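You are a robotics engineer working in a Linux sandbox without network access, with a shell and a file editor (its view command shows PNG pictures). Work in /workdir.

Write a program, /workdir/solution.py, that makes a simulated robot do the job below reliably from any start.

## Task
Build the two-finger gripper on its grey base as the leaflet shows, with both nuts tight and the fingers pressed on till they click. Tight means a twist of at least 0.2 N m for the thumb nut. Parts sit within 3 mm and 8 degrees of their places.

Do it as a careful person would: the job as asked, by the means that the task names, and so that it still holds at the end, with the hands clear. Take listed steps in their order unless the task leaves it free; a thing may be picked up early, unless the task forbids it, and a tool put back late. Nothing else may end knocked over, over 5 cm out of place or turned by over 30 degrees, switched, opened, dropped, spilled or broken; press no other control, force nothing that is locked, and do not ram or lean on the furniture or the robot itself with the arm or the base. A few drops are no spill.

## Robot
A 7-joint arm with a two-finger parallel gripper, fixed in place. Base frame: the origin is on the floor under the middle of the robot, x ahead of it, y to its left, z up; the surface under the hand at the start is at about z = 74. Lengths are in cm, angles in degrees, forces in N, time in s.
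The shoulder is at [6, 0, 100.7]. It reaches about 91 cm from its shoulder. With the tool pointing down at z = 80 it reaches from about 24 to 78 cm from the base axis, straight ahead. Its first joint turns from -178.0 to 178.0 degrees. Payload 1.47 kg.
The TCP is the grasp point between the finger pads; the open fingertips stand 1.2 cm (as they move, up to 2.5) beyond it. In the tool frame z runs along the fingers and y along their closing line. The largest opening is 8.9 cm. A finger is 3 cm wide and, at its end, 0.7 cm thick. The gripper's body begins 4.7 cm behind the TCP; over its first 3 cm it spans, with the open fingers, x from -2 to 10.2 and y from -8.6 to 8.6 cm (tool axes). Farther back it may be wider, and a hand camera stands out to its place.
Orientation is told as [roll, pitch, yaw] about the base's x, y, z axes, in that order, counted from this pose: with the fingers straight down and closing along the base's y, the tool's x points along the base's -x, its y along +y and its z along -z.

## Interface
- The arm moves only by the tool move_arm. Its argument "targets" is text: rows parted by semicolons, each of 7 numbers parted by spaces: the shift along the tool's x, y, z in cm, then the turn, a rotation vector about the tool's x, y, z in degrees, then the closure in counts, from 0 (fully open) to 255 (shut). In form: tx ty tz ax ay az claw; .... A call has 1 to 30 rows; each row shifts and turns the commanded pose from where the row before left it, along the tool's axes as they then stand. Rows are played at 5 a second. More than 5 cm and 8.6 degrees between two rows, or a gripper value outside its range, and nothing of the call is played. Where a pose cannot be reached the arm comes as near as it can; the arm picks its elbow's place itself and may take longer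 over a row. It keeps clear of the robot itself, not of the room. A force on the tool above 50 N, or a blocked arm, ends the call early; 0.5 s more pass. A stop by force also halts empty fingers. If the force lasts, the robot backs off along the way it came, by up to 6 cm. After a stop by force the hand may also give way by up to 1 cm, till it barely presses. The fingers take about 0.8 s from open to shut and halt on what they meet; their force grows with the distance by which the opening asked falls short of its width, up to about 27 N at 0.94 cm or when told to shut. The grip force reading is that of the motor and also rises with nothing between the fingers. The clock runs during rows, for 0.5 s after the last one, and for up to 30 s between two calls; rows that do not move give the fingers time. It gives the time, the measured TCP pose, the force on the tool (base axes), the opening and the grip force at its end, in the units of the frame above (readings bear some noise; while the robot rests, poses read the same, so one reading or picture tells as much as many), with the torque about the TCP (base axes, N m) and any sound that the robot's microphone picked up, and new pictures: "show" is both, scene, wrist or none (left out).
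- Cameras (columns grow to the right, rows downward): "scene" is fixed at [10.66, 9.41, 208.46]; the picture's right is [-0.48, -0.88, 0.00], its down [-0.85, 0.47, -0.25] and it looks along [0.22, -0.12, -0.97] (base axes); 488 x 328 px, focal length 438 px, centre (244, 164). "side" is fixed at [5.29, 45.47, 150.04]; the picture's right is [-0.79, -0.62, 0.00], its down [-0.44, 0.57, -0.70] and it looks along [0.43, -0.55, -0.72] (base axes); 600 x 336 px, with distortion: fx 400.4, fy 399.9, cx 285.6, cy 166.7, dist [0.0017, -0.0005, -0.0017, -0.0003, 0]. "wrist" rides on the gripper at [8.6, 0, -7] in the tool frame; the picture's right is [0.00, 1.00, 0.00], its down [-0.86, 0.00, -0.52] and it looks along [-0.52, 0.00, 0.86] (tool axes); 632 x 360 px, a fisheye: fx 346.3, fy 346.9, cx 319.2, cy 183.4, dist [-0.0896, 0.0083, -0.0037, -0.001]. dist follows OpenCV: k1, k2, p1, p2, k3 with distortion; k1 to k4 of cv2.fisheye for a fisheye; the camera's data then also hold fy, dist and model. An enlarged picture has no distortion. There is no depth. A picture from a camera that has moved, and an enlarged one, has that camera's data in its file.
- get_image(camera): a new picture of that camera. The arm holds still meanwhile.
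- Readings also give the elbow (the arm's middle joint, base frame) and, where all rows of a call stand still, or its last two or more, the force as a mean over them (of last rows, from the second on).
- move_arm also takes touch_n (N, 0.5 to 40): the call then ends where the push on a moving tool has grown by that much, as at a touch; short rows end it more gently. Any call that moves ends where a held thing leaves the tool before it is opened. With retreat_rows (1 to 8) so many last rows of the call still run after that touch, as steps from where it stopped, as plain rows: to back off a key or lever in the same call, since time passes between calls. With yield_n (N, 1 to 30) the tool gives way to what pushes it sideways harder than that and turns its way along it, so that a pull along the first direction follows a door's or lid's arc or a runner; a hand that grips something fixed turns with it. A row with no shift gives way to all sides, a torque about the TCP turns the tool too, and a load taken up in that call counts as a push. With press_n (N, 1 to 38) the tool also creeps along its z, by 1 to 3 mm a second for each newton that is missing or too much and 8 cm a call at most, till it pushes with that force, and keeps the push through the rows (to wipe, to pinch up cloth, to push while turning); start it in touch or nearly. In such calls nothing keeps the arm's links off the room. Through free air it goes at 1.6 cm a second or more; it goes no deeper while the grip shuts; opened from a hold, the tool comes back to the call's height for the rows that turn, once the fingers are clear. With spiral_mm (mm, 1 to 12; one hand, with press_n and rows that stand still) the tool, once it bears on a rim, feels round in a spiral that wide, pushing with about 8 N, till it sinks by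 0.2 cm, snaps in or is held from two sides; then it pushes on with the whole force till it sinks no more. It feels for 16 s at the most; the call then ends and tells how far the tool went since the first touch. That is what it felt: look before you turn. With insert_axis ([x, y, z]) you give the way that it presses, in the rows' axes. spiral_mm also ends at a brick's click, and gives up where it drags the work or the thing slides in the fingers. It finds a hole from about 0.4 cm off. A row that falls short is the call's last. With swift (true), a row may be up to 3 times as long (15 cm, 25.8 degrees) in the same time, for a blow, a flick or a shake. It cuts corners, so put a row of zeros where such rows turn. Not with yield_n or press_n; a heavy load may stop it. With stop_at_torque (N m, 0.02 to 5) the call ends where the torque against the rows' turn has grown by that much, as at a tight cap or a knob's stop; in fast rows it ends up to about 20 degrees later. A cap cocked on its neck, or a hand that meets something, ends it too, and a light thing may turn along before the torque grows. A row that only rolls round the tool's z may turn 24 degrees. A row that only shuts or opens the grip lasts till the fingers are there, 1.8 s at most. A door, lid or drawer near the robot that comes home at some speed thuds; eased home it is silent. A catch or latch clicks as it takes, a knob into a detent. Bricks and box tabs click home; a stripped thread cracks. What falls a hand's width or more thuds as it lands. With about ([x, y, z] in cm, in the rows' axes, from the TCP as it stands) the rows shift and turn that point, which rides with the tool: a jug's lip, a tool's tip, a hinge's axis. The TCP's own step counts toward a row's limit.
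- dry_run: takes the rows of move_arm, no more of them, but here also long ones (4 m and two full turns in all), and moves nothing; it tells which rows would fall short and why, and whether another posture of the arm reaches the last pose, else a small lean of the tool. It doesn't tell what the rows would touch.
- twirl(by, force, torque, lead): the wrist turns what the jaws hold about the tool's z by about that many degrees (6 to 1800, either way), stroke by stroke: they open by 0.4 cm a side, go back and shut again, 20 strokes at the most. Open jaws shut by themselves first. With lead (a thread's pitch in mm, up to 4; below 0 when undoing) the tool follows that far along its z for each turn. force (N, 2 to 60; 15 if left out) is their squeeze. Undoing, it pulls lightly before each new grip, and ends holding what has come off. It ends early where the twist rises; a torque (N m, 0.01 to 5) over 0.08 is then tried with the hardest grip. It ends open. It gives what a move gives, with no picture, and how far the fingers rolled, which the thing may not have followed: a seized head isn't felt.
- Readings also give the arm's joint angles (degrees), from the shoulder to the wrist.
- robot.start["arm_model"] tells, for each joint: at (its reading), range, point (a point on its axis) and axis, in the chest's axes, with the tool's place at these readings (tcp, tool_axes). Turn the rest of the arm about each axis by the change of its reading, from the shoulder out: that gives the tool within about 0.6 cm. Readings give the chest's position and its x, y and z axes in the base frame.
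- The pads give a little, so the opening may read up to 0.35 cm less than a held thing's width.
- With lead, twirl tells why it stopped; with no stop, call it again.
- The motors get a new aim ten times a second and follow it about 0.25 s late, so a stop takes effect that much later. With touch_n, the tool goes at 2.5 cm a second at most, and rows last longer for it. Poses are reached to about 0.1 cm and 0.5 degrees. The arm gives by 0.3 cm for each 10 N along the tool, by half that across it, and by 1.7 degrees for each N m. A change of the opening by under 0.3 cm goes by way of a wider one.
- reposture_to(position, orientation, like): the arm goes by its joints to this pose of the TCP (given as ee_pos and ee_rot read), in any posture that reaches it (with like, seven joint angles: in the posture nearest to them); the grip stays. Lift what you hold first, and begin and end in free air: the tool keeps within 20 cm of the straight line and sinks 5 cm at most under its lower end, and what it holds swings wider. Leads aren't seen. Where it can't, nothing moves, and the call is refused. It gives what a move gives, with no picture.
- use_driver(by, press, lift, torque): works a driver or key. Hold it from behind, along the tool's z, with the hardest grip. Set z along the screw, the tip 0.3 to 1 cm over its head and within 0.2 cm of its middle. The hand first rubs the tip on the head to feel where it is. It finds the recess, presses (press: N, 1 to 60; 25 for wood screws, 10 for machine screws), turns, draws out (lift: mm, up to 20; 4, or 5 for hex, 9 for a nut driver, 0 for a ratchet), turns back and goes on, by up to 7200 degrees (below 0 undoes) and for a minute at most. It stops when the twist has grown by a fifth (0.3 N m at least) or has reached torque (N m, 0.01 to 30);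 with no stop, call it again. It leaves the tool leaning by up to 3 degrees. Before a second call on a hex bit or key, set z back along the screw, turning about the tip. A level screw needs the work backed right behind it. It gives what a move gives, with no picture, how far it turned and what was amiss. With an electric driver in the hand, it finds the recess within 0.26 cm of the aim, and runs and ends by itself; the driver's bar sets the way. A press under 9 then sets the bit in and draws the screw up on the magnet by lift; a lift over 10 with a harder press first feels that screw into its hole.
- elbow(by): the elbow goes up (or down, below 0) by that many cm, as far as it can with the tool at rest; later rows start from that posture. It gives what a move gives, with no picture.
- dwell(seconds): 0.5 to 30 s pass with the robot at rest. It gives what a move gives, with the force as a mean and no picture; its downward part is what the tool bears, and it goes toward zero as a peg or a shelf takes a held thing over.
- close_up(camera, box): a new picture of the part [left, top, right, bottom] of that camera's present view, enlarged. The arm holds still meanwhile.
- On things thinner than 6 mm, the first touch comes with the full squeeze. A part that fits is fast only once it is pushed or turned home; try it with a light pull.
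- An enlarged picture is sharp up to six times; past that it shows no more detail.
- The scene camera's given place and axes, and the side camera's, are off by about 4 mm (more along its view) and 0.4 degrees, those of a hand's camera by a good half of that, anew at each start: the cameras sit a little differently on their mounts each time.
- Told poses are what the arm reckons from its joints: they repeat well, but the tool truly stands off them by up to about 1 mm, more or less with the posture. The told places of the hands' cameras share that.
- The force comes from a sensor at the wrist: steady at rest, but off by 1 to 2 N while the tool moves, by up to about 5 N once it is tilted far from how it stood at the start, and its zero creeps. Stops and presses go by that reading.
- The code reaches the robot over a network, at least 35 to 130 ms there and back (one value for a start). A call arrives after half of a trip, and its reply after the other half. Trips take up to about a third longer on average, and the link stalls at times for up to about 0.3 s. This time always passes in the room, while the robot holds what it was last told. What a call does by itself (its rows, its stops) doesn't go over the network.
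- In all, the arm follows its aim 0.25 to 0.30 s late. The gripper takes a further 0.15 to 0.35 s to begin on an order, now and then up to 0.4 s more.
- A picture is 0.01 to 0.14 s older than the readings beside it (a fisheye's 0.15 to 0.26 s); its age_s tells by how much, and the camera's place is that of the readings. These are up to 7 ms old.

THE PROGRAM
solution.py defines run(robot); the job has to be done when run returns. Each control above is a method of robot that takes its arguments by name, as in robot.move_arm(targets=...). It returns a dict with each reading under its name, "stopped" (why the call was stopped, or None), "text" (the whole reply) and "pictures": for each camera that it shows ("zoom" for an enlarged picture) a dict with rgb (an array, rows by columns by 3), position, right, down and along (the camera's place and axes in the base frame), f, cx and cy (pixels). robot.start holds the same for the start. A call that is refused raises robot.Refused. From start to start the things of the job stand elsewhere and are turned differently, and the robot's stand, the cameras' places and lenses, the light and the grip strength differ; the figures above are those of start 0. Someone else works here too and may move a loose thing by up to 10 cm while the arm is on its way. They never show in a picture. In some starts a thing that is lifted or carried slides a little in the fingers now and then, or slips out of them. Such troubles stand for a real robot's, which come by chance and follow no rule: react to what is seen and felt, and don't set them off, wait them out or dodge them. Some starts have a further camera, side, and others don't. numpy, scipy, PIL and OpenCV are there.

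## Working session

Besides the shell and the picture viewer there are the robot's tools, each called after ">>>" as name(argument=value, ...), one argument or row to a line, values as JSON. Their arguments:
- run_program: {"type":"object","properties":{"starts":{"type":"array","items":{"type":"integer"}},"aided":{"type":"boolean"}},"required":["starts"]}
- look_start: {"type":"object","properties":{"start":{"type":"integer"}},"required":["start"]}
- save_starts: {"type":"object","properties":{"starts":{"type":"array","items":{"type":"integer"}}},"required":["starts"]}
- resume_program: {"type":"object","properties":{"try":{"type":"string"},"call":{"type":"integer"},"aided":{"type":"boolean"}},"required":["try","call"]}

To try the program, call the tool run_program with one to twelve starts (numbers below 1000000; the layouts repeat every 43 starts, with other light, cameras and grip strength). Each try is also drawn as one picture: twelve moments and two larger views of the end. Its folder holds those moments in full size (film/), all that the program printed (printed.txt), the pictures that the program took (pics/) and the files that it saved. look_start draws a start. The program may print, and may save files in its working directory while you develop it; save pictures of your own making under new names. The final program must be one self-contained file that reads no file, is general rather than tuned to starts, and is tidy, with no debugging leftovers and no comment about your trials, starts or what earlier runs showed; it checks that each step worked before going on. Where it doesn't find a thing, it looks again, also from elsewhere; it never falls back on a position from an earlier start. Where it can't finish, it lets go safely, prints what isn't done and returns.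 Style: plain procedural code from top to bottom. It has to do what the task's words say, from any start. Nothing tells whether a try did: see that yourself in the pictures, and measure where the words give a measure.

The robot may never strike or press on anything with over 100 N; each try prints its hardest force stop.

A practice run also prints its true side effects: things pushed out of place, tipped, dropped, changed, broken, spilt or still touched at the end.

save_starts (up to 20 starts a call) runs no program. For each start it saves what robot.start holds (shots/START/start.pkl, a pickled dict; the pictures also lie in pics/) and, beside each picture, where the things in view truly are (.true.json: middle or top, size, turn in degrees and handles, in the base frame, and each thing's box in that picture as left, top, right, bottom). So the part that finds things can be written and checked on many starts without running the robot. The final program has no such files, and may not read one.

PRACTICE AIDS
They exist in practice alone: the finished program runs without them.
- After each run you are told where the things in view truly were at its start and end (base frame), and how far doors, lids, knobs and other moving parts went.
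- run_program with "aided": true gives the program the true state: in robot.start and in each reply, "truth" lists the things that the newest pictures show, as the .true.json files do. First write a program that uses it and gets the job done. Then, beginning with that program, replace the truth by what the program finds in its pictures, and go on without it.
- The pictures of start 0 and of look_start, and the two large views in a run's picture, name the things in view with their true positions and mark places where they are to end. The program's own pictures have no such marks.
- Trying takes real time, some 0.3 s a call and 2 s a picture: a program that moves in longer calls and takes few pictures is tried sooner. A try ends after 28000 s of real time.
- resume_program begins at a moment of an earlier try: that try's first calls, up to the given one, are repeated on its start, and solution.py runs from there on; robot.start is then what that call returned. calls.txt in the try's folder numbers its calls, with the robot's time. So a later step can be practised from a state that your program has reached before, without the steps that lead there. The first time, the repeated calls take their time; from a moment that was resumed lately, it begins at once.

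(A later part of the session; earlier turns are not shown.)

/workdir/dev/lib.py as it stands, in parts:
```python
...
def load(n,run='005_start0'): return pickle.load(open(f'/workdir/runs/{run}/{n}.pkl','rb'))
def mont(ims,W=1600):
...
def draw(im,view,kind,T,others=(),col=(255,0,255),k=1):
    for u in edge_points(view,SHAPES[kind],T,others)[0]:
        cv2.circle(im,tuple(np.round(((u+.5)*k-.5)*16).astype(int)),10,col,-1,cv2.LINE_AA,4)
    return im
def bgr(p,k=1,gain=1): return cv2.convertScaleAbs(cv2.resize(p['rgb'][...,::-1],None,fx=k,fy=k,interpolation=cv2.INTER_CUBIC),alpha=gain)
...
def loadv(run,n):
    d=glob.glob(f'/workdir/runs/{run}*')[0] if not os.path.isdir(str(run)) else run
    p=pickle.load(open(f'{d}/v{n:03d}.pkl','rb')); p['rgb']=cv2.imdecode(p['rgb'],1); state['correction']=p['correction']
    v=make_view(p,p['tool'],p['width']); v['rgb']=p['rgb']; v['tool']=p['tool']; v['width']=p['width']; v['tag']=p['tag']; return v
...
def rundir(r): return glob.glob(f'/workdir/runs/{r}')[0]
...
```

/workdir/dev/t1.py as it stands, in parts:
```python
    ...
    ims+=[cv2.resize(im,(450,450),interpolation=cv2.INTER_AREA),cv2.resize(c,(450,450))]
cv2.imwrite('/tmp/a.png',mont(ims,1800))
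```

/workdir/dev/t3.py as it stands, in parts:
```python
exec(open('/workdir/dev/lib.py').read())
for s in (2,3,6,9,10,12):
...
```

```bash
cd /workdir; grep -v '\. repo' runs/010_start3/log.txt | sed -n '/take spacer/,$p' | cut -c1-230 | sed 's/np.float64//g' | awk 'NR<=34 || /line_up|fit|touch_n.: [345]|press|TROUBLE|take/' | head -170
```

```text
[57 t64] take spacer
[57 t64] plan_grasp spacer
[57 t64]    -> 8.51 -16.97 4.56 | -0.0 -0.0 -165.1 (1.6, (0, 0, 2.0), True) stretch 25.7
[59 t83]   . move 2  [  8.53 -16.95  12.6 ] F [-0.1, 0.23, -0.19] w 2.9 q3 -3 q7 38 joints allow a turn about the tool's z of: [180.0, -260.0]
[60 t83]    search spacer v 20 [0.76, 0.12] [ 0.02 -0.01 -0.02]
[60 t83] plan_grasp spacer
[60 t83]    -> 8.52 -16.95 4.54 | -0.0 -0.0 -165.1 (1.6, (0, 0, 2.0), True) stretch 25.7
[61 t87]   . move 8 {'touch_n': 6} [  8.49 -16.98   7.23] F [-0.04, 0.24, -0.18] w 2.9 q3 -3 q7 38 joints allow a turn about the tool's z of: [140.0, -220.0]
[62 t90]   . move 12 {'touch_n': 5} [  8.53 -16.96   4.52] F [-0.09, 0.19, 0.05] w 2.9 q3 -3 q7 37 joints allow a turn about the tool's z of: [140.0, -210.0]
[63 t91]   . move 2  [  8.53 -16.97   4.53] F [-0.13, 0.28, 0.14] w 1.58 q3 -3 q7 37 joints allow a turn about the tool's z of: [140.0, -210.0]
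[63 t91] build_in
[63 t91] line_up 1 0
[64 t93]   . move 8  [  8.47 -17.01  14.56] F [-0.42, 0.32, -0.04] w 1.58 q3 -1 q7 37 joints allow a turn about the tool's z of: [190.0, -260.0]
[66 t96]   . move 4 {'touch_n': 6} [ 5.63 -0.04 13.17] F [-0.1, 0.25, -0.17] w 1.58 q3 1 q7 68 joints allow a turn about the tool's z of: [110.0, -240.0]
[67 t96]    fit spacer v 21 0.67 [-0.22 -0.09  0.07] [ 0.4 -0.4  0. ]
[67 t96]    fit spacer v 21 0.66 [-0.19 -0.08  0.05] [ 0.3 -0.5  0. ]
[67 t96]    fit base v 21 0.68 [ 0.    0.07 -0.02] [0. 0. 0.]
[68 t98]   . move 3 {'touch_n': 5} [ 5.81 -0.11 12.87] F [0.02, 0.28, -0.21] w 1.58 q3 0 q7 68 joints allow a turn about the tool's z of: [110.0, -240.0]
[68 t98] insert 5
[69 t104]   . move 30 {'touch_n': 5} [ 5.75 -0.08  6.87] F [-0.1, 0.1, -0.2] w 1.58 q3 0 q7 68 joints allow a turn about the tool's z of: [110.0, -280.0]
[70 t107]   . move 11 {'touch_n': 5} [ 5.76 -0.1   5.57] F [-0.4, 0.9, 0.4] w 1.58 q3 0 q7 68 joints allow a turn about the tool's z of: [150.0, -280.0] / stopped in row 9: the force on the tool changed by as much as was asked; th
[71 t108]   . move 2  [ 5.78 -0.1   5.57] F [-0.21, 0.34, 0.12] w 2.61 q3 0 q7 68 joints allow a turn about the tool's z of: [150.0, -280.0]
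[72 t110]   . move 6  [ 5.76 -0.11 12.6 ] F [-0.32, 0.22, -0.02] w 2.61 q3 -0 q7 68 joints allow a turn about the tool's z of: [110.0, -240.0]
[73 t110]    fit base v 22 0.64 [-0.01 -0.04 -0.01] [ 0.   0.  -0.1]
[73 t110]    fit spacer v 22 0.63 [-0.   -0.09  0.01] [0. 0. 0.]
[73 t110] take spacer
[73 t110] plan_grasp spacer
[73 t110]    -> -35.38 -15.95 4.60 | 0.0 0.0 -0.0 (1.6, (0, 0, 2.0), True) stretch 28.4
[75 t114]   . move 2  [-35.37 -15.97  12.55] F [-0.01, 0.26, -0.16] w 2.9 q3 -1 q7 -49 joints allow a turn about the tool's z of: [230.0, -130.0]
[76 t114]    search spacer v 23 [0.83, 0.1] [ 0.04  0.02 -0.01]
[76 t114] plan_grasp spacer
[76 t114]    -> -35.39 -15.91 4.59 | 0.0 0.0 -0.0 (1.6, (0, 0, 2.0), True) stretch 28.4
[77 t118]   . move 8 {'touch_n': 6} [-35.36 -15.93   7.28] F [-0.11, 0.34, -0.13] w 2.87 q3 -1 q7 -49 joints allow a turn about the tool's z of: [220.0, -120.0]
[78 t121]   . move 12 {'touch_n': 5} [-35.39 -15.87   4.64] F [-0.16, 0.12, -0.11] w 2.87 q3 -1 q7 -49 joints allow a turn about the tool's z of: [220.0, -120.0]
[79 t122] line_up 0 0
[83 t129]    fit spacer v 24 0.66 [-0.09  0.06  0.03] [ 0.3 -0.2  0. ]
[83 t129]    fit spacer v 24 0.67 [-0.08  0.06  0.02] [ 0.2 -0.2  0. ]
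[83 t129]    fit base v 24 0.73 [-0.   -0.04  0.04] [0.  0.  0.1]
[84 t131]   . move 3 {'touch_n': 5} [-5.65 -0.03 12.96] F [0.04, 0.13, -0.23] w 1.55 q3 -6 q7 -99 joints allow a turn about the tool's z of: [270.0, -70.0]
[85 t133]   . move 30 {'touch_n': 5} [-5.63 -0.02 11.24] F [-0.2, 0.3, -0.2] w 1.55 q3 -6 q7 -99 joints allow a turn about the tool's z of: [270.0, -70.0] / stopped in row 10: the force on the tool changed by as much as was asked;
[86 t145]   . move 2 {'press_n': 11, 'spiral_mm': 2.5} [-5.65 -0.11  5.24] F [-0.69, -0.5, 4.96] w 1.55 q3 -5 q7 -100 joints allow a turn about the tool's z of: [320.0, -80.0] / the tool went since the first touch: [-0.09, 0.02, -
[87 t146]   . move 3 {'touch_n': 5} [-5.65 -0.13  5.33] F [-0.06, 0.4, -0.23] w 1.55 q3 -5 q7 -100 joints allow a turn about the tool's z of: [320.0, -80.0]
[90 t149]    fit base v 25 0.68 [0.03 0.01 0.02] [0. 0. 0.]
[90 t149]    fit spacer v 25 0.79 [-0.03 -0.    0.01] [0. 0. 0.]
[90 t149] take motor
[95 t161]   . move 19 {'touch_n': 5} [-22.38  -7.5    3.97] F [-0.27, 0.49, -0.08] w 5.61 q3 4 q7 -2 joints allow a turn about the tool's z of: [180.0, -170.0]
[96 t163] line_up 0 0
[100 t172]    fit motor v 27 0.78 [-0.16 -0.09 -0.01] [-0.1 -0.2 -0.2]
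[100 t172]    fit motor v 27 0.77 [-0.16 -0.09 -0.01] [-0.1 -0.2 -0.2]
[100 t172]    fit base v 27 0.63 [-0.01 -0.02  0.05] [ 0.  0. -0.]
[101 t173]   . move 4 {'touch_n': 5} [ 0.19 -0.08  5.85] F [-0.06, 0.38, -2.7] w 4.16 q3 -8 q7 72 joints allow a turn about the tool's z of: [110.0, -290.0]
[102 t175]   . move 9 {'touch_n': 5} [ 0.18 -0.09  4.94] F [-0.2, 0.5, -2.6] w 4.16 q3 -8 q7 72 joints allow a turn about the tool's z of: [110.0, -290.0] / stopped in row 7: the force on the tool changed by as much as was asked; 
[105 t178]    fit base v 28 0.71 [-0.02  0.05 -0.13] [ 0.   0.  -0.1]
[105 t178]    fit motor v 28 0.71 [ 0.05 -0.03  0.05] [ 0.   0.  -0.2]
[105 t178] take case
[110 t191]   . move 12 {'touch_n': 5} [-28.83   5.13   2.6 ] F [-0.42, 0.1, 0.03] w 6.93 q3 -0 q7 21 joints allow a turn about the tool's z of: [190.0, -240.0]
[111 t193] line_up 0 180
[115 t198]    fit case v 30 0.58 [-0.15 -0.09  0.01] [ 0.1 -0.7 -0.2]
[115 t198]    fit case v 30 0.58 [-0.14 -0.09  0.01] [ 0.  -0.7 -0.1]
[115 t198]    fit base v 30 0.64 [0.03 0.03 0.02] [ 0.   0.  -0.1]
[116 t200]   . move 3 {'touch_n': 5} [ 0.17 -0.13 10.95] F [-0.31, 0.36, -1.43] w 5.68 q3 -2 q7 75 joints allow a turn about the tool's z of: [100.0, -250.0]
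[117 t205]   . move 22 {'touch_n': 5} [ 0.18 -0.08  7.27] F [-2.57, 0.36, 5.38] w 5.68 q3 -2 q7 74 joints allow a turn about the tool's z of: [100.0, -260.0] / stopped in row 22: the force on the tool changed by as much as was ask
[120 t208]    fit base v 31 0.55 [-0.06 -0.1  -0.13] [0.  0.  0.1]
[120 t208]    fit case v 31 0.59 [0.04 0.05 0.06] [0. 0. 0.]
[120 t208] take roller
[125 t220]   . move 9 {'touch_n': 5} [-8.56  7.67  2.98] F [-0.39, 0.19, 0.06] w 3.17 q3 3 q7 -62 joints allow a turn about the tool's z of: [280.0, -150.0]
[126 t222] line_up 1 0
[130 t229]    fit roller v 33 0.74 [-0.25 -0.07  0.13] [ 0.1 -0.4 -0. ]
[130 t229]    fit roller v 33 0.76 [-0.2  -0.07  0.08] [ 0.1 -0.1 -0. ]
[130 t229]    fit base v 33 0.60 [0.04 0.04 0.1 ] [0.  0.  0.2]
[131 t230]   . move 3 {'touch_n': 5} [ 5.79 -0.12 11.13] F [-0.16, 0.22, 0.02] w 1.85 q3 -4 q7 67 joints allow a turn about the tool's z of: [110.0, -250.0]
[132 t232]   . move 20 {'touch_n': 5} [ 5.77 -0.07 10.7 ] F [-0.5, 0.5, 0.4] w 1.85 q3 -4 q7 67 joints allow a turn about the tool's z of: [110.0, -250.0] / stopped in row 5: the force on the tool changed by as much as was asked; 
[133 t236]   . move 2 {'press_n': 11, 'spiral_mm': 2.5} [ 5.7  -0.12  8.03] F [-0.99, 1.14, 4.48] w 1.85 q3 -4 q7 67 joints allow a turn about the tool's z of: [110.0, -250.0] / the tool went since the first touch: [-0.04, 0.07, -
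[134 t237]   . move 4 {'touch_n': 5} [ 5.72 -0.07  8.03] F [-0.4, 0.1, 0.4] w 1.85 q3 -4 q7 67 joints allow a turn about the tool's z of: [110.0, -250.0] / stopped in row 3: the force on the tool changed by as much as was asked; t
[137 t240]    fit base v 34 0.61 [-0.03 -0.05  0.12] [ 0.   0.  -0.1]
[137 t240]    fit roller v 34 0.58 [-0.01  0.02 -0.  ] [ 0.  0. -0.]
[137 t240] take roller
[142 t252]   . move 9 {'touch_n': 5} [-15.6   -7.42   2.78] F [-0.21, 0.36, 0.1] w 3.23 q3 -5 q7 -85 joints allow a turn about the tool's z of: [260.0, -90.0]
[143 t253] line_up 0 0
[147 t260]    fit roller v 36 0.51 [-0.06  0.03  0.05] [-0.3 -0.2 -0. ]
[147 t260]    fit roller v 36 0.50 [-0.02  0.03  0.02] [-0.1 -0.1 -0. ]
[147 t260]    fit base v 36 0.65 [ 0.01  0.03 -0.07] [0. 0. 0.]
[148 t262]   . move 4 {'touch_n': 5} [-5.630e+00 -1.000e-02  1.112e+01] F [-0.34, 0.3, -0.09] w 1.85 q3 -13 q7 -99 joints allow a turn about the tool's z of: [270.0, -70.0]
[149 t263]   . move 20 {'touch_n': 5} [-5.630e+00 -1.000e-02  1.068e+01] F [-0.5, 0.4, 0.1] w 1.85 q3 -13 q7 -99 joints allow a turn about the tool's z of: [270.0, -70.0] / stopped in row 5: the force on the tool changed by as muc
[150 t267]   . move 2 {'press_n': 11, 'spiral_mm': 2.5} [-5.64 -0.13  7.97] F [-1.31, 0.23, 4.73] w 1.85 q3 -12 q7 -100 joints allow a turn about the tool's z of: [280.0, -70.0] / the tool went since the first touch: [-0.14, 0.02,
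[151 t268]   . move 4 {'touch_n': 5} [-5.64 -0.03  7.99] F [-0.3, 0.1, 0.6] w 1.85 q3 -12 q7 -100 joints allow a turn about the tool's z of: [280.0, -70.0] / stopped in row 3: the force on the tool changed by as much as was asked;
[154 t275]    fit base v 37 0.63 [ 0.04  0.05 -0.02] [0. 0. 0.]
[154 t275]    fit roller v 37 0.77 [-0.02  0.    0.03] [ 0.  0. -0.]
[154 t275] take pinion
[159 t287]   . move 9 {'touch_n': 5} [21.63 -4.69  3.84] F [-0.13, 0.28, -0.03] w 3.0 q3 -1 q7 9 joints allow a turn about the tool's z of: [200.0, -220.0]
[160 t288] line_up 0 90
[164 t295]    fit pinion v 39 0.71 [-0.13 -0.08 -0.08] [-0.1 -1.3 -0.6]
[164 t295]    fit pinion v 39 0.70 [-0.14 -0.08 -0.07] [-0.1 -0.9 -0.5]
[164 t295]    fit base v 39 0.67 [-0.06 -0.05  0.12] [ 0.  0. -0.]
[164 t295]    fit motor v 39 0.68 [-0.02  0.   -0.02] [0. 0. 3.]
[166 t296]    fit pinion v 40 0.69 [ 0.09  0.03 -0.03] [-0.1 -0.3  0.3]
[166 t296]    fit pinion v 40 0.69 [ 0.06  0.04 -0.  ] [-0.  -0.3  0.2]
[166 t296]    fit base v 40 0.61 [ 0.01 -0.03 -0.03] [0.  0.  0.1]
[166 t296]    fit motor v 40 0.73 [-0.02  0.01 -0.02] [ 0.   0.  -0.3]
[167 t298]   . move 4 {'touch_n': 5} [ 0.06 -0.05 10.61] F [-0.04, 0.13, -0.52] w 1.68 q3 5 q7 74 joints allow a turn about the tool's z of: [100.0, -250.0]
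[168 t300]   . move 12 {'touch_n': 5} [ 0.03  0.02 10.16] F [-0.4, 0.6, 0.1] w 1.68 q3 5 q7 74 joints allow a turn about the tool's z of: [100.0, -250.0] / stopped in row 5: the force on the tool changed by as much as was asked; t
[169 t303]   . move 2 {'press_n': 11, 'spiral_mm': 2.5} [ 0.07 -0.12  8.98] F [-1.62, 1.53, 5.87] w 1.68 q3 5 q7 74 joints allow a turn about the tool's z of: [100.0, -250.0] / the tool went since the first touch: [-0.13, 0.0, -1.
[170 t304]   . move 4 {'touch_n': 5} [ 0.07 -0.09  8.98] F [-1.56, 0.72, 4.18] w 1.68 q3 5 q7 74 joints allow a turn about the tool's z of: [100.0, -250.0]
[173 t308]    fit base v 41 0.64 [ 0.04  0.01 -0.09] [0. 0. 0.]
[173 t308]    fit pinion v 41 0.79 [-0.06  0.02 -0.  ] [0.  0.  2.2]
[173 t308] take slide
[178 t318]   . move 10 {'touch_n': 5} [ 13.12 -13.03   4.52] F [-0.15, 0.1, -0.2] w 2.11 q3 -0 q7 73 joints allow a turn about the tool's z of: [100.0, -250.0]
[179 t319] line_up 1 0
[183 t324]    fit slide v 43 0.55 [ 0.01 -0.09 -0.04] [-0.  -0.3 -0. ]
[183 t324]    fit slide v 43 0.55 [ 0.01 -0.09 -0.03] [-0.  -0.3 -0.1]
[183 t324]    fit base v 43 0.58 [0.03 0.08 0.08] [ 0.   0.  -0.2]
[183 t324]    fit pinion v 43 0.71 [-0.02 -0.1  -0.01] [0.  0.  0.9]
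[184 t326]   . move 3 {'touch_n': 5} [ 2.48 -2.05 12.69] F [-0.22, 0.08, -1.18] w 0.79 q3 9 q7 71 joints allow a turn about the tool's z of: [100.0, -240.0]
[185 t330]   . move 20 {'touch_n': 5} [ 2.53 -2.07  9.61] F [-0.5, 0.0, 0.3] w 0.79 q3 8 q7 71 joints allow a turn about the tool's z of: [100.0, -250.0] / stopped in row 19: the force on the tool changed by as much as was asked; 
[188 t333]    fit base v 44 0.58 [-0.03 -0.03  0.06] [ 0.   0.  -0.1]
[188 t333]    fit slide v 44 0.73 [-0.06 -0.17 -0.02] [0.  0.  0.5]
[188 t333] take slide
[193 t345]   . move 10 {'touch_n': 5} [33.97 -4.21  4.37] F [-0.27, 0.21, -0.18] w 2.11 q3 4 q7 -82 joints allow a turn about the tool's z of: [290.0, -120.0]
[194 t346] line_up 0 0
[198 t353]    fit slide v 46 0.72 [-0.03  0.07 -0.05] [ 0.2 -0.3 -0.1]
[198 t353]    fit slide v 46 0.72 [-0.04  0.07 -0.04] [ 0.1 -0.3 -0.2]
[198 t353]    fit base v 46 0.65 [-0.05  0.06 -0.06] [0.  0.  0.1]
[198 t353]    fit pinion v 46 0.68 [ 0.04 -0.02 -0.01] [ 0.   0.  -0.1]
[199 t355]   . move 4 {'touch_n': 5} [-2.42  1.88 12.68] F [-0.22, 0.18, -1.26] w 0.79 q3 1 q7 -102 joints allow a turn about the tool's z of: [280.0, -70.0]
[200 t359]   . move 20 {'touch_n': 5} [-2.41  1.93  9.58] F [-0.2, 0.1, 0.1] w 0.79 q3 1 q7 -102 joints allow a turn about the tool's z of: [280.0, -70.0] / stopped in row 19: the force on the tool changed by as much as was asked;
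[203 t362]    fit base v 47 0.65 [ 0.01 -0.06 -0.06] [ 0.   0.  -0.1]
[203 t362]    fit slide v 47 0.70 [ 0.09 -0.03  0.05] [ 0.   0.  -0.2]
[203 t362] take cover
[208 t375]   . move 9 {'touch_n': 5} [21.91  8.21  3.12] F [-0.21, 0.24, -0.1] w 7.03 q3 -2 q7 53 joints allow a turn about the tool's z of: [150.0, -260.0]
[209 t377] line_up 0 180
[213 t383]    fit cover v 49 0.61 [ 0.01 -0.09 -0.03] [-0.1 -0.2 -0.3]
[213 t383]    fit cover v 49 0.62 [ 0.01 -0.09 -0.03] [-0.1 -0.2 -0.3]
[213 t383]    fit base v 49 0.65 [ 0.03 -0.05  0.04] [0.  0.  0.2]
[214 t384]   . move 3 {'touch_n': 5} [ 0.   -0.12 10.55] F [-0.33, -0.05, -0.79] w 5.68 q3 1 q7 75 joints allow a turn about the tool's z of: [100.0, -250.0]
[215 t388]   . move 15 {'touch_n': 5} [-0.03 -0.07  8.54] F [-0.3, 0.0, 0.0] w 5.68 q3 1 q7 75 joints allow a turn about the tool's z of: [100.0, -250.0] / stopped in row 13: the force on the tool changed by as much as was asked; 
[218 t390]    fit base v 50 0.72 [ 0.    0.   -0.02] [ 0.   0.  -0.1]
[218 t390]    fit cover v 50 0.75 [-0.02  0.02 -0.04] [ 0.   0.  -0.2]
```

```bash
cd /workdir/dev; cat > show.py <<'E'
# show.py run v1 v2 ... : overlays of the last fit of each kind in these views
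exec(open('/workdir/dev/lib.py').read())
d=rundir(sys.argv[1]); fits=[]
with open(d+'/fits.pkl','rb') as f:
    while True:
        try: fits.append(pickle.load(f))
        except EOFError: break
ims=[]; S=int(os.environ.get('S',632))
for n in map(int,sys.argv[2:]):
    v=loadv(d,n); im=bgr(v,gain=min(2.2,115/np.median(v['rgb'][...,1]))); last={f[1]:f for f in fits if f[0]==n}
    if not os.environ.get('RAW'):
      for (k,f),col in zip(last.items(),[(255,0,255),(0,255,255),(255,255,0),(0,0,255)]*3): draw(im,v,k,f[3],f[6],col)
    cv2.putText(im,f"{n} "+' '.join(f'{k} {f[4]:.2f}' for k,f in last.items()),(5,20),0,.6,(255,255,255),1)
    ims.append(cv2.resize(im,(S,S),interpolation=cv2.INTER_AREA))
cv2.imwrite('/tmp/a.png',mont(ims,S*min(len(ims),1900//S)))
E
python show.py 010_start3 21 30 33 40 43 49
```

```text
(no output)
```

View /tmp/a.png

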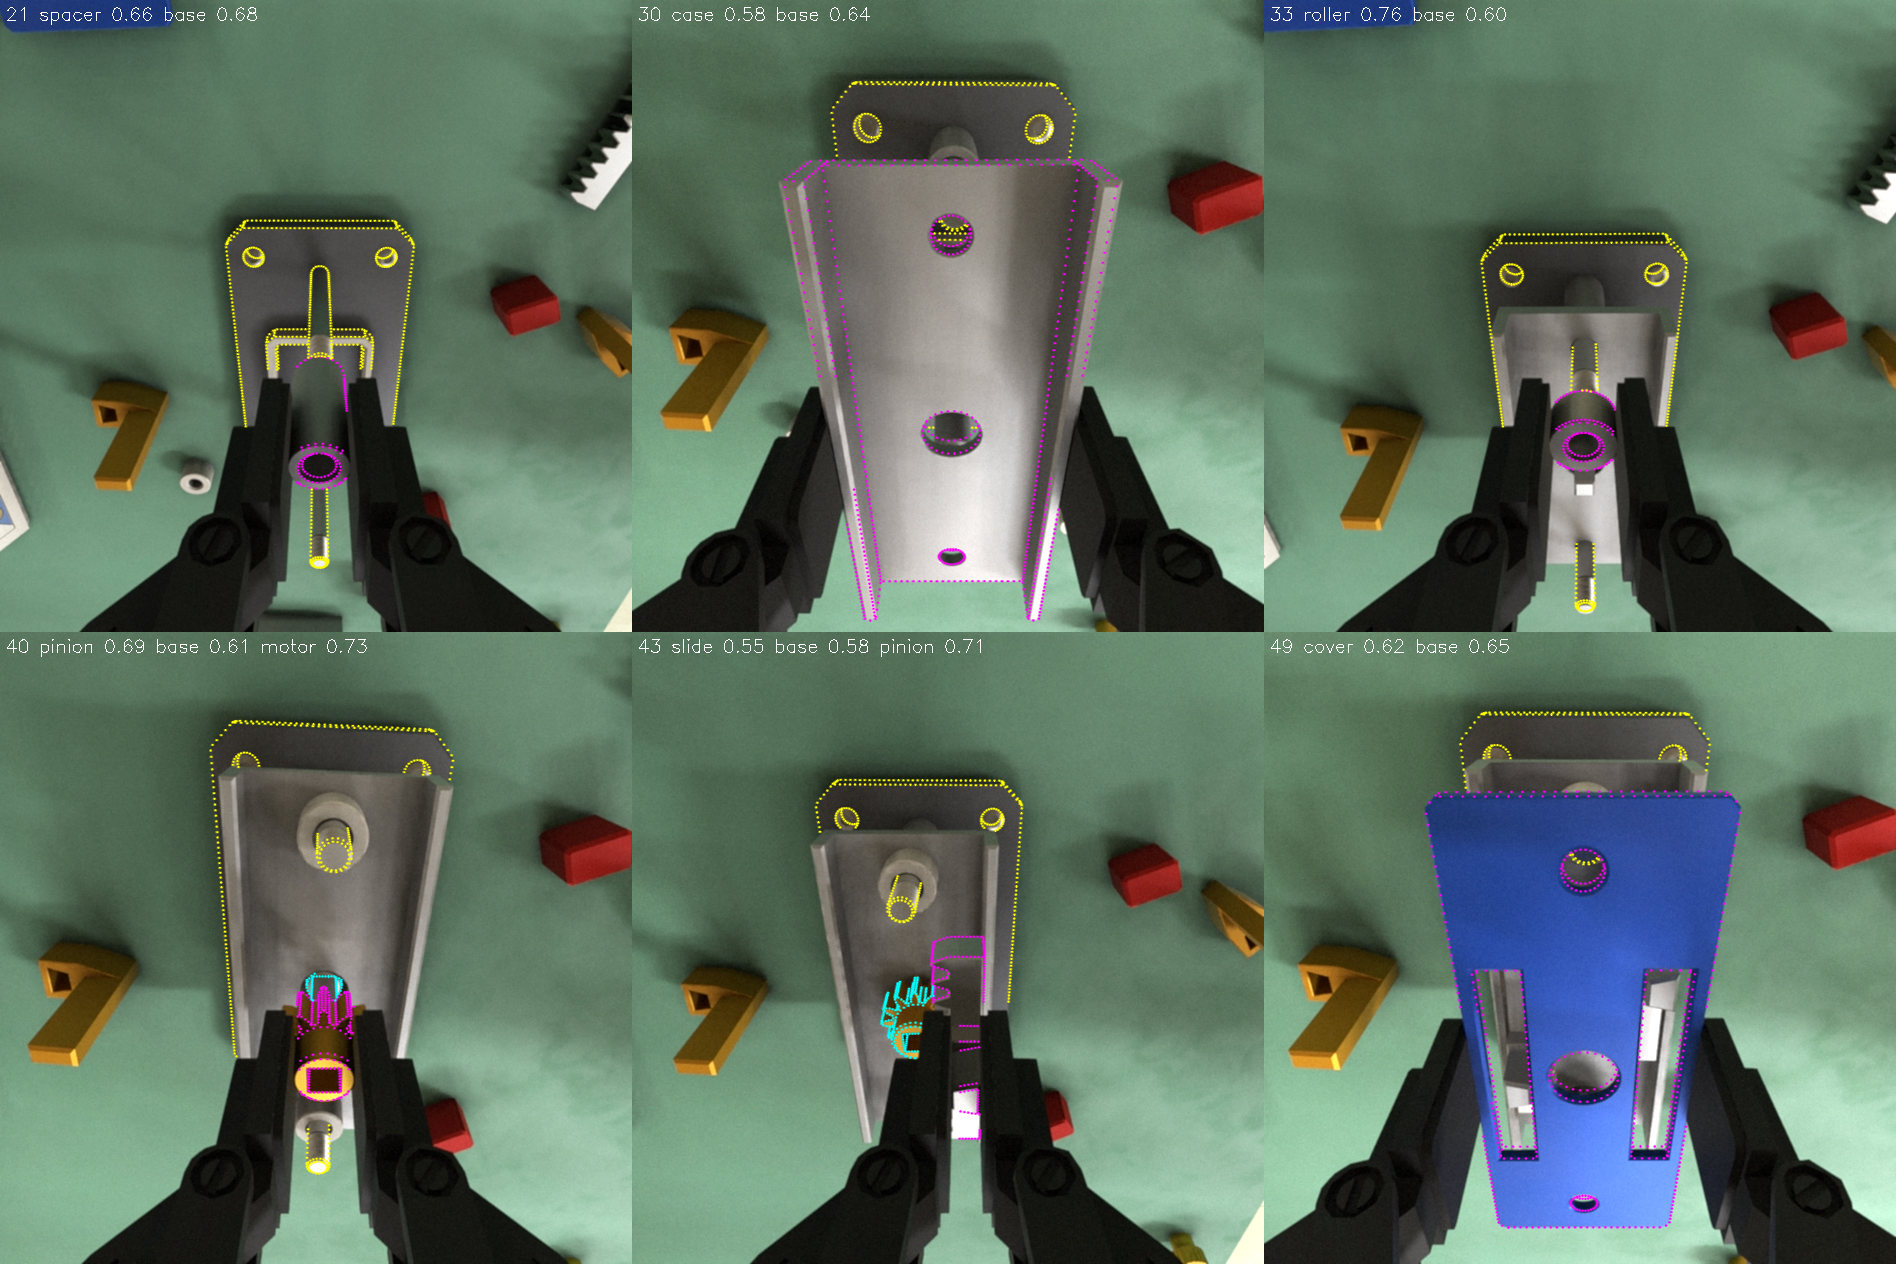

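```bash
cd /workdir && wc -l src/*.py dev/*.py && cat build.sh
```

```text
   12 src/00_head.py
   57 src/05_const.py
  153 src/10_geometry.py
   40 src/15_models.py
   90 src/20_arm.py
  143 src/30_vision.py
  105 src/35_search.py
  118 src/40_finding.py
  134 src/50_planning.py
  192 src/60_handling.py
   55 dev/bundle.py
   78 dev/bundle2.py
   23 dev/calib0.py
   37 dev/dims.py
    8 dev/geo.py
   55 dev/hooks.py
   33 dev/lib.py
   14 dev/reach.py
   26 dev/rect.py
   15 dev/show.py
   12 dev/t1.py
   17 dev/t2.py
   11 dev/t3.py
   20 dev/t_fit.py
   10 dev/truth.py
   13 dev/x2.py
    9 dev/x3.py
   99 dev/xlib.py
 1579 total
#!/bin/bash
# build.sh            -> final ; build.sh dev [extra.py] -> with hooks
cd /workdir; cat src/*.py > solution.py
if [ "$1" = dev ]; then cat dev/hooks.py >> solution.py; shift; for f in "$@"; do cat dev/$f >> solution.py; done; fi
python -m py_compile solution.py && wc -l solution.py
```

```bash
cd /workdir && cat src/00_head.py src/05_const.py src/10_geometry.py src/15_models.py
```

```text
"""Builds the two-finger gripper kit on its base, in the leaflet's order.

Every part is found by fitting a model of its edges to pictures from the wrist camera.
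Lengths are in cm, angles in degrees, forces in N.
"""
import cv2
import numpy as np
from numpy.linalg import inv, norm
from scipy import ndimage
from scipy.optimize import least_squares
from scipy.spatial.transform import Rotation

DOWN = np.diag([-1.0, 1.0, -1.0])
SHOULDER = np.array([6.0, 0.0, 100.7])
HAND_LENGTH, WRIST_OFFSET, LONGEST_STRETCH = 24.7, 7.6, 64.2
OPEN = 8.88
TABLE_HEIGHT, STAND_HEIGHT, CELL = 74.0, 1.2, 0.25
STUD, POST = 5.6, -0.548

# Boxes (low corner, high corner) round one finger, from the middle of its pad's end, and round the hand's body.
FINGER = [((-1.5, 0, -2.1), (1.5, 0.7, 0)), ((-1.5, 0, -4.3), (1.5, 1.2, -2.1)),
          ((-1.7, 0, -5.2), (1.7, 1.7, -4.3)), ((-1.7, 0, -7.5), (1.7, 4.2, -5.2))]
BODY = [((-2.2, -5.5, -8), (2.2, 5.5, -4.7)), ((2.2, -3.5, -11), (10.4, 3.5, -4.7)), ((-5, -7, -20), (5, 7, -8))]

# Colours as log(red / green), log(blue / green).
TABLE, GREY, GOLD, RED, BLUE, BLACK = range(6)
CHROMA = [(TABLE, -0.36, -0.24), (GREY, 0.02, -0.04), (GOLD, 0.2, -0.8), (GOLD, 0.45, -1.1), (GOLD, 0.0, -0.9),
          (RED, 1.1, 0.0), (BLUE, -0.45, 0.7)]
COLOUR = dict(base=GREY, spacer=GREY, motor=GREY, case=GREY, roller=GREY, pinion=GOLD, slide=GREY, cover=BLUE,
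              nut=GOLD, finger=GOLD, sleeve=RED)
# The turn about its upright after which a thing looks the same; 0 for round things.
PERIOD = dict(base=180, spacer=0, motor=90, case=180, roller=0, pinion=90, slide=360, cover=180,
              nut=0, finger=360, sleeve=180)

COUNT = dict(spacer=2, motor=1, case=1, roller=2, pinion=1, slide=2, cover=1, nut=2, finger=2, sleeve=2)

# Where each kind of part belongs on the base (its twin sits half a turn round), in the leaflet's order:
# x, y, z, the height at which it meets the first thing on its way down, and the part that carries it.
SEATS = dict(spacer=(-STUD, 0, 1.0, 8.04, None), motor=(0, 0, 1.0, 1.7, None), case=(0, 0, 4.7, 8.04, None),
             roller=(-STUD, 0, 5.2, 8.04, None), pinion=(0, 0, 5.2, 6.5, "motor"),
             slide=(-1.257, 1.68, 5.2, 8.04, "pinion"), cover=(0, 0, 6.5, 8.4, None), nut=(-STUD, 0, 6.9, 8.04, None),
             finger=(-1.257 + POST, 0.958, 6.98, 8.4, "slide"), sleeve=(-1.257 + POST, -0.007, 10.98, 13.18, "finger"))

# Grips on an upright part: x, y, the fingertips' height, the hand's turns, the width gripped,
# the most that the hand may lean sideways, and whether the part can be built in from this grip.
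ANY, ACROSS, ALONG = range(0, 360, 15), (0, 180), (90, 270)
GRIPS = dict(
    spacer=[(0, 0, 2.0, ANY, 1.6, 0, True)],
    motor=[(0, 0, 1.6, ACROSS + ALONG, 4.22, 0, True)],
    case=[(x, 0, 0.35, ACROSS, 5.66, 10, True) for x in (0, -1.5, 1.5)]
    + [(0, y, 0.75, ACROSS, 0.34, 22, False) for y in (-2.66, 2.66)],
    roller=[(0, 0, 0.22, ANY, 1.86, 0, True)],
    pinion=[(0, 0, 1.28, ANY, 1.7, 0, True)],
    slide=[(POST - 0.6, 0.25, 1.9, ACROSS, 0.81, 0, True), (0, 0.25, 0.25, ALONG, 7.35, 0, False),
           (1.5, 0.03, 0.25, ACROSS, 1.41, 0, False), (-1.5, 0.03, 0.25, ACROSS, 1.41, 0, False)],
    cover=[(x, 0, -0.25, ACROSS, 5.71, 10, True) for x in (0, -1.2, 1.2)],
    nut=[(0, 0, 1.0, ANY, 2.55, 0, True)],
    finger=[(0, -0.965, 3.6, ACROSS, 1.61, 0, True), (0, -0.965, 3.6, ALONG, 0.8, 0, True)],
    sleeve=[(0, 0, 0.8, ACROSS, 2.3, 0, True), (0, 0, 0.8, ALONG, 1.5, 0, True)])
SPARE = 1.3

state = {}
random = np.random.default_rng(0)


class Trouble(Exception):
    """A step has failed."""


# ---------------------------------------------------------------- poses

def pose(position=(0, 0, 0), rotation=None):
    T = np.eye(4)
    T[:3, 3] = position
    if rotation is not None:
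        T[:3, :3] = rotation
    return T


def turn(x=0.0, y=0.0, z=0.0):
    return Rotation.from_rotvec([x, y, z], degrees=True).as_matrix()


def flat(x, y, z, yaw=0.0):
    return pose((x, y, z), turn(z=yaw))


def raised(T, by):
    return pose((0, 0, by)) @ T


def apply(T, points):
    return np.asarray(points, float) @ T[:3, :3].T + T[:3, 3]


def wrap(angle, period=360.0):
    return (angle + period / 2) % period - period / 2


def yaw_of(T):
    return np.degrees(np.arctan2(T[1, 0] - T[0, 1], T[0, 0] + T[1, 1]))


def tilt_of(T):
    return np.degrees(np.arccos(np.clip(T[2, 2], -1, 1)))


def rotvec(R):
    return Rotation.from_matrix(R[:3, :3]).as_rotvec(degrees=True)


def nudge(T, step, pivot):
    """T shifted by step[:3] and turned by step[3:] (degrees) about the point pivot."""
    R = turn(*step[3:])
    return pose(pivot + step[:3] - R @ pivot, R) @ T


def grid(xs, ys):
    return np.array([(x, y) for x in xs for y in ys], float)


# ---------------------------------------------------------------- meshes

def box_corners(box):
    return np.array([(box[i][0], box[j][1], box[k][2]) for i, j, k in np.ndindex(2, 2, 2)])


def circle(r, x=0.0, y=0.0, n=28):
    a = np.arange(n) * 2 * np.pi / n
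    r = r / np.cos(np.pi / n)
    return np.c_[x + r * np.cos(a), y + r * np.sin(a)]


def oblong(w, h, cut=0.0, x=0.0, y=0.0):
    quarter = [(w / 2, h / 2 - cut), (w / 2 - cut, h / 2)] if cut else [(w / 2, h / 2)]
    half = quarter + [(-a, b) for a, b in quarter[::-1]]
    return np.array(half + [(-a, -b) for a, b in half]) + (x, y)


def mirrored(right, x=0.0):
    return np.array(list(right) + [(-a, b) for a, b in right[::-1]]) + (x, 0)


def inset(outline, by):
    along = np.roll(outline, -1, 0) - outline
    after = along[:, ::-1] * (-1, 1) / norm(along, axis=1)[:, None]
    before = np.roll(after, 1, 0)
    return outline + by * (after + before) / (1 + (after * before).sum(1))[:, None]


def prism(outline, z0, z1, bevel=0.0, holes=(), hole_bevel=0.0):
    """Faces (each a list of loops) of an upright prism whose upper edges are bevelled."""
    faces, bottom, top = [], [], []
    for loop, cut in [(outline, bevel)] + [(h[::-1], hole_bevel) for h in holes]:
        levels = [(z0, 0), (z1 - cut, 0), (z1, cut)] if cut else [(z0, 0), (z1, 0)]
        rings = [np.c_[inset(loop, by), np.full(len(loop), z)] for z, by in levels]
        for a, b in zip(rings, rings[1:]):
            faces += [[np.array([a[i - 1], a[i], b[i], b[i - 1]])] for i in range(len(loop))]
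        bottom.append(rings[0][::-1])
        top.append(rings[-1])
    return faces + [bottom, top]


def mesh(spacing, *solids):
    """Face data for hiding, a box round each solid, and edge points with their two faces' normals."""
    normals, corners, starts, ends, owner, boxes, edges = [], [], [], [], [], [], {}
    for number, solid in enumerate(solids):
        first = len(starts)
        for loops in solid:
            n = np.cross(loops[0], np.roll(loops[0], -1, 0)).sum(0)
            n = n / norm(n)
            for loop in loops:
                for a, b in zip(loop, np.roll(loop, -1, 0)):
                    starts.append(a)
                    ends.append(b)
                    owner.append(len(normals))
                    edges.setdefault((number, *sorted([tuple(a), tuple(b)])), []).append(n)
            normals.append(n)
            corners.append(loops[0][0])
        boxes.append((np.min(starts[first:], 0), np.max(starts[first:], 0)))
    samples = []
    for (_, a, b), (n1, n2) in edges.items():
        a, b = np.array(a), np.array(b)
        length = norm(b - a)
        count = max(1, int(length / spacing))
        for t in (np.arange(count) + 0.5) / count:
            samples.append([*(a + t * (b - a)), *((b - a) / length), *n1, *n2, length / count / spacing])
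    s = np.array(samples)
    low, high = np.min(starts, 0), np.max(starts, 0)
    return dict(normals=np.array(normals), corners=np.array(corners), starts=np.array(starts),
                ends=np.array(ends), owner=np.array(owner), boxes=boxes, low=low, high=high,
                middle=(low + high) / 2, radius=norm(high - low) / 2, templates={},
                points=s[:, :3], along=s[:, 3:6], n1=s[:, 6:9], n2=s[:, 9:12], share=s[:, 12])


def hidden(points, eye, shape, T):
    """Which of the points the shape at pose T hides from the eye."""
    inverse = inv(T)
    eye = apply(inverse, eye)
    rays = apply(inverse, points) - eye
    with np.errstate(divide="ignore", invalid="ignore"):
        t = np.sort([(shape["low"] - eye) / rays, (shape["high"] - eye) / rays], 0)
    near = np.flatnonzero((t[0].max(1) < t[1].min(1)) & (t[0].max(1) < 1) & (t[1].min(1) > 0))
    result = np.zeros(len(points), bool)
    height = ((shape["corners"] - eye) * shape["normals"]).sum(1)
    front = height < 0
    if not len(near) or not front.any():
        return result
    rays = rays[near]
    axes = np.linalg.svd((shape["middle"] - eye)[None])[2]
    use = front[shape["owner"]]
    p, a, b = [((v @ axes[1:].T) / (v @ axes[0])[:, None]).astype(np.float32)
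               for v in (rays, shape["starts"][use] - eye, shape["ends"][use] - eye)]
    slope = (b[:, 0] - a[:, 0]) / (b[:, 1] - a[:, 1] + 1e-12)
    cross = ((a[:, 1] > p[:, 1:]) != (b[:, 1] > p[:, 1:])) & (p[:, :1] < a[:, 0] + (p[:, 1:] - a[:, 1]) * slope)
    first = np.flatnonzero(np.diff(shape["owner"][use], prepend=-1))
    inside = np.logical_xor.reduceat(cross, first, axis=1)
    behind = rays @ shape["normals"][front].T < height[front] - 0.01
    result[near] = (inside & behind).any(1)
    return result


# ---------------------------------------------------------------- the kit

def make_shapes():
    """The things' shapes, each standing on its own origin."""
    sides, quarters = (-1, 1), grid((-1, 1), (-1, 1))
    stud_holes = [circle(0.425, STUD * s) for s in sides]
    tooth = np.array([0.946 - 0.154j, 1.156 - 0.149j, 1.403 - 0.053j])
    gear = (np.exp(1j * np.pi / 6 * np.arange(12))[:, None] * np.r_[tooth, tooth[::-1].conj()]).ravel()
    rack = [((k + 0.5) * np.pi / 5 + x, y) for k in range(6)
            for x, y in ((-0.222, -0.232), (-0.06, -0.68), (0.06, -0.68), (0.222, -0.232))]
    return dict(
        base=mesh(0.2, prism(oblong(15.58, 8.38, 0.79), 0, 1.0, 0, [circle(0.46, *q * (6.42, 3.0)) for q in quarters]),
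                  prism(oblong(5.2, 5.2, 0.39), 1.0, 1.7, 0, [oblong(4.3, 4.3, 0.2)]),
                  *[prism(circle(0.397, STUD * s, 0, 20), 1.0, 8.04, 0.065) for s in sides]),
        spacer=mesh(0.1, prism(circle(0.8), 0, 3.7, 0.05, [circle(0.43)], 0.1)),
        motor=mesh(0.1, prism(oblong(4.22, 4.22, 0.4), 0, 0.64), prism(oblong(4.21, 4.21, 0.54), 0.64, 2.75),
                   prism(oblong(4.22, 4.22, 0.4), 2.75, 3.55, 0.06),
                   *[prism(circle(0.234, *q * 1.555, 16), 3.55, 3.552, 0, [circle(0.136, *q * 1.555, 12)])
                     for q in quarters],
                   prism(circle(0.6), 3.55, 4.0), prism(oblong(0.8, 0.8), 4.0, 5.49, 0.1)),
        case=mesh(0.2, prism(oblong(14.04, 4.98), 0, 0.5, 0, [circle(0.785)] + stud_holes),
                  *[prism(oblong(14.04, 0.34, 0, 0, 2.66 * s), 0, 1.79) for s in sides]),
        roller=mesh(0.1, prism(circle(0.93), 0, 1.19, 0.05, [circle(0.43)], 0.1)),
        pinion=mesh(0.1, prism(np.c_[gear.real, gear.imag], 0, 1.14),
                    prism(circle(0.85), 1.14, 2.29, 0.1, [oblong(0.846, 0.846)])),
        slide=mesh(0.1, prism(mirrored(rack + [(rack[-1][0], 0.73)]), 0, 1.11),
                   prism(mirrored([(0.795, -0.175), (0.795, 0.73)], POST), 1.11, 1.78),
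                   prism(mirrored([(0.404, -0.156), (0.6, 0.655)], POST), 1.78, 3.2, 0.105)),
        cover=mesh(0.2, prism(oblong(14.0, 5.71, 0.2), 0, 0.4, 0,
                              [circle(0.886)] + stud_holes + [oblong(6.6, 1.08, 0, 0, 1.93 * s) for s in sides])),
        nut=mesh(0.1, prism(circle(0.88), 0, 1.2), prism(circle(1.26), 1.2, 2.4, 0, [circle(0.43)], 0.065)),
        finger=mesh(0.1, prism(mirrored([(0.4, -1.77), (0.955, 0.05), (0.955, 1.716)]), 0, 1.61, 0,
                               [mirrored([(0.412, 0.542), (0.641, 1.403)])]),
                    prism(mirrored([(0.4, -1.77), (0.4, -0.16)]), 1.61, 6.2, 0.12)),
        sleeve=mesh(0.1, prism(oblong(1.5, 2.3, 0.15), 0, 2.39, 0.15)))


SHAPES = make_shapes()
```

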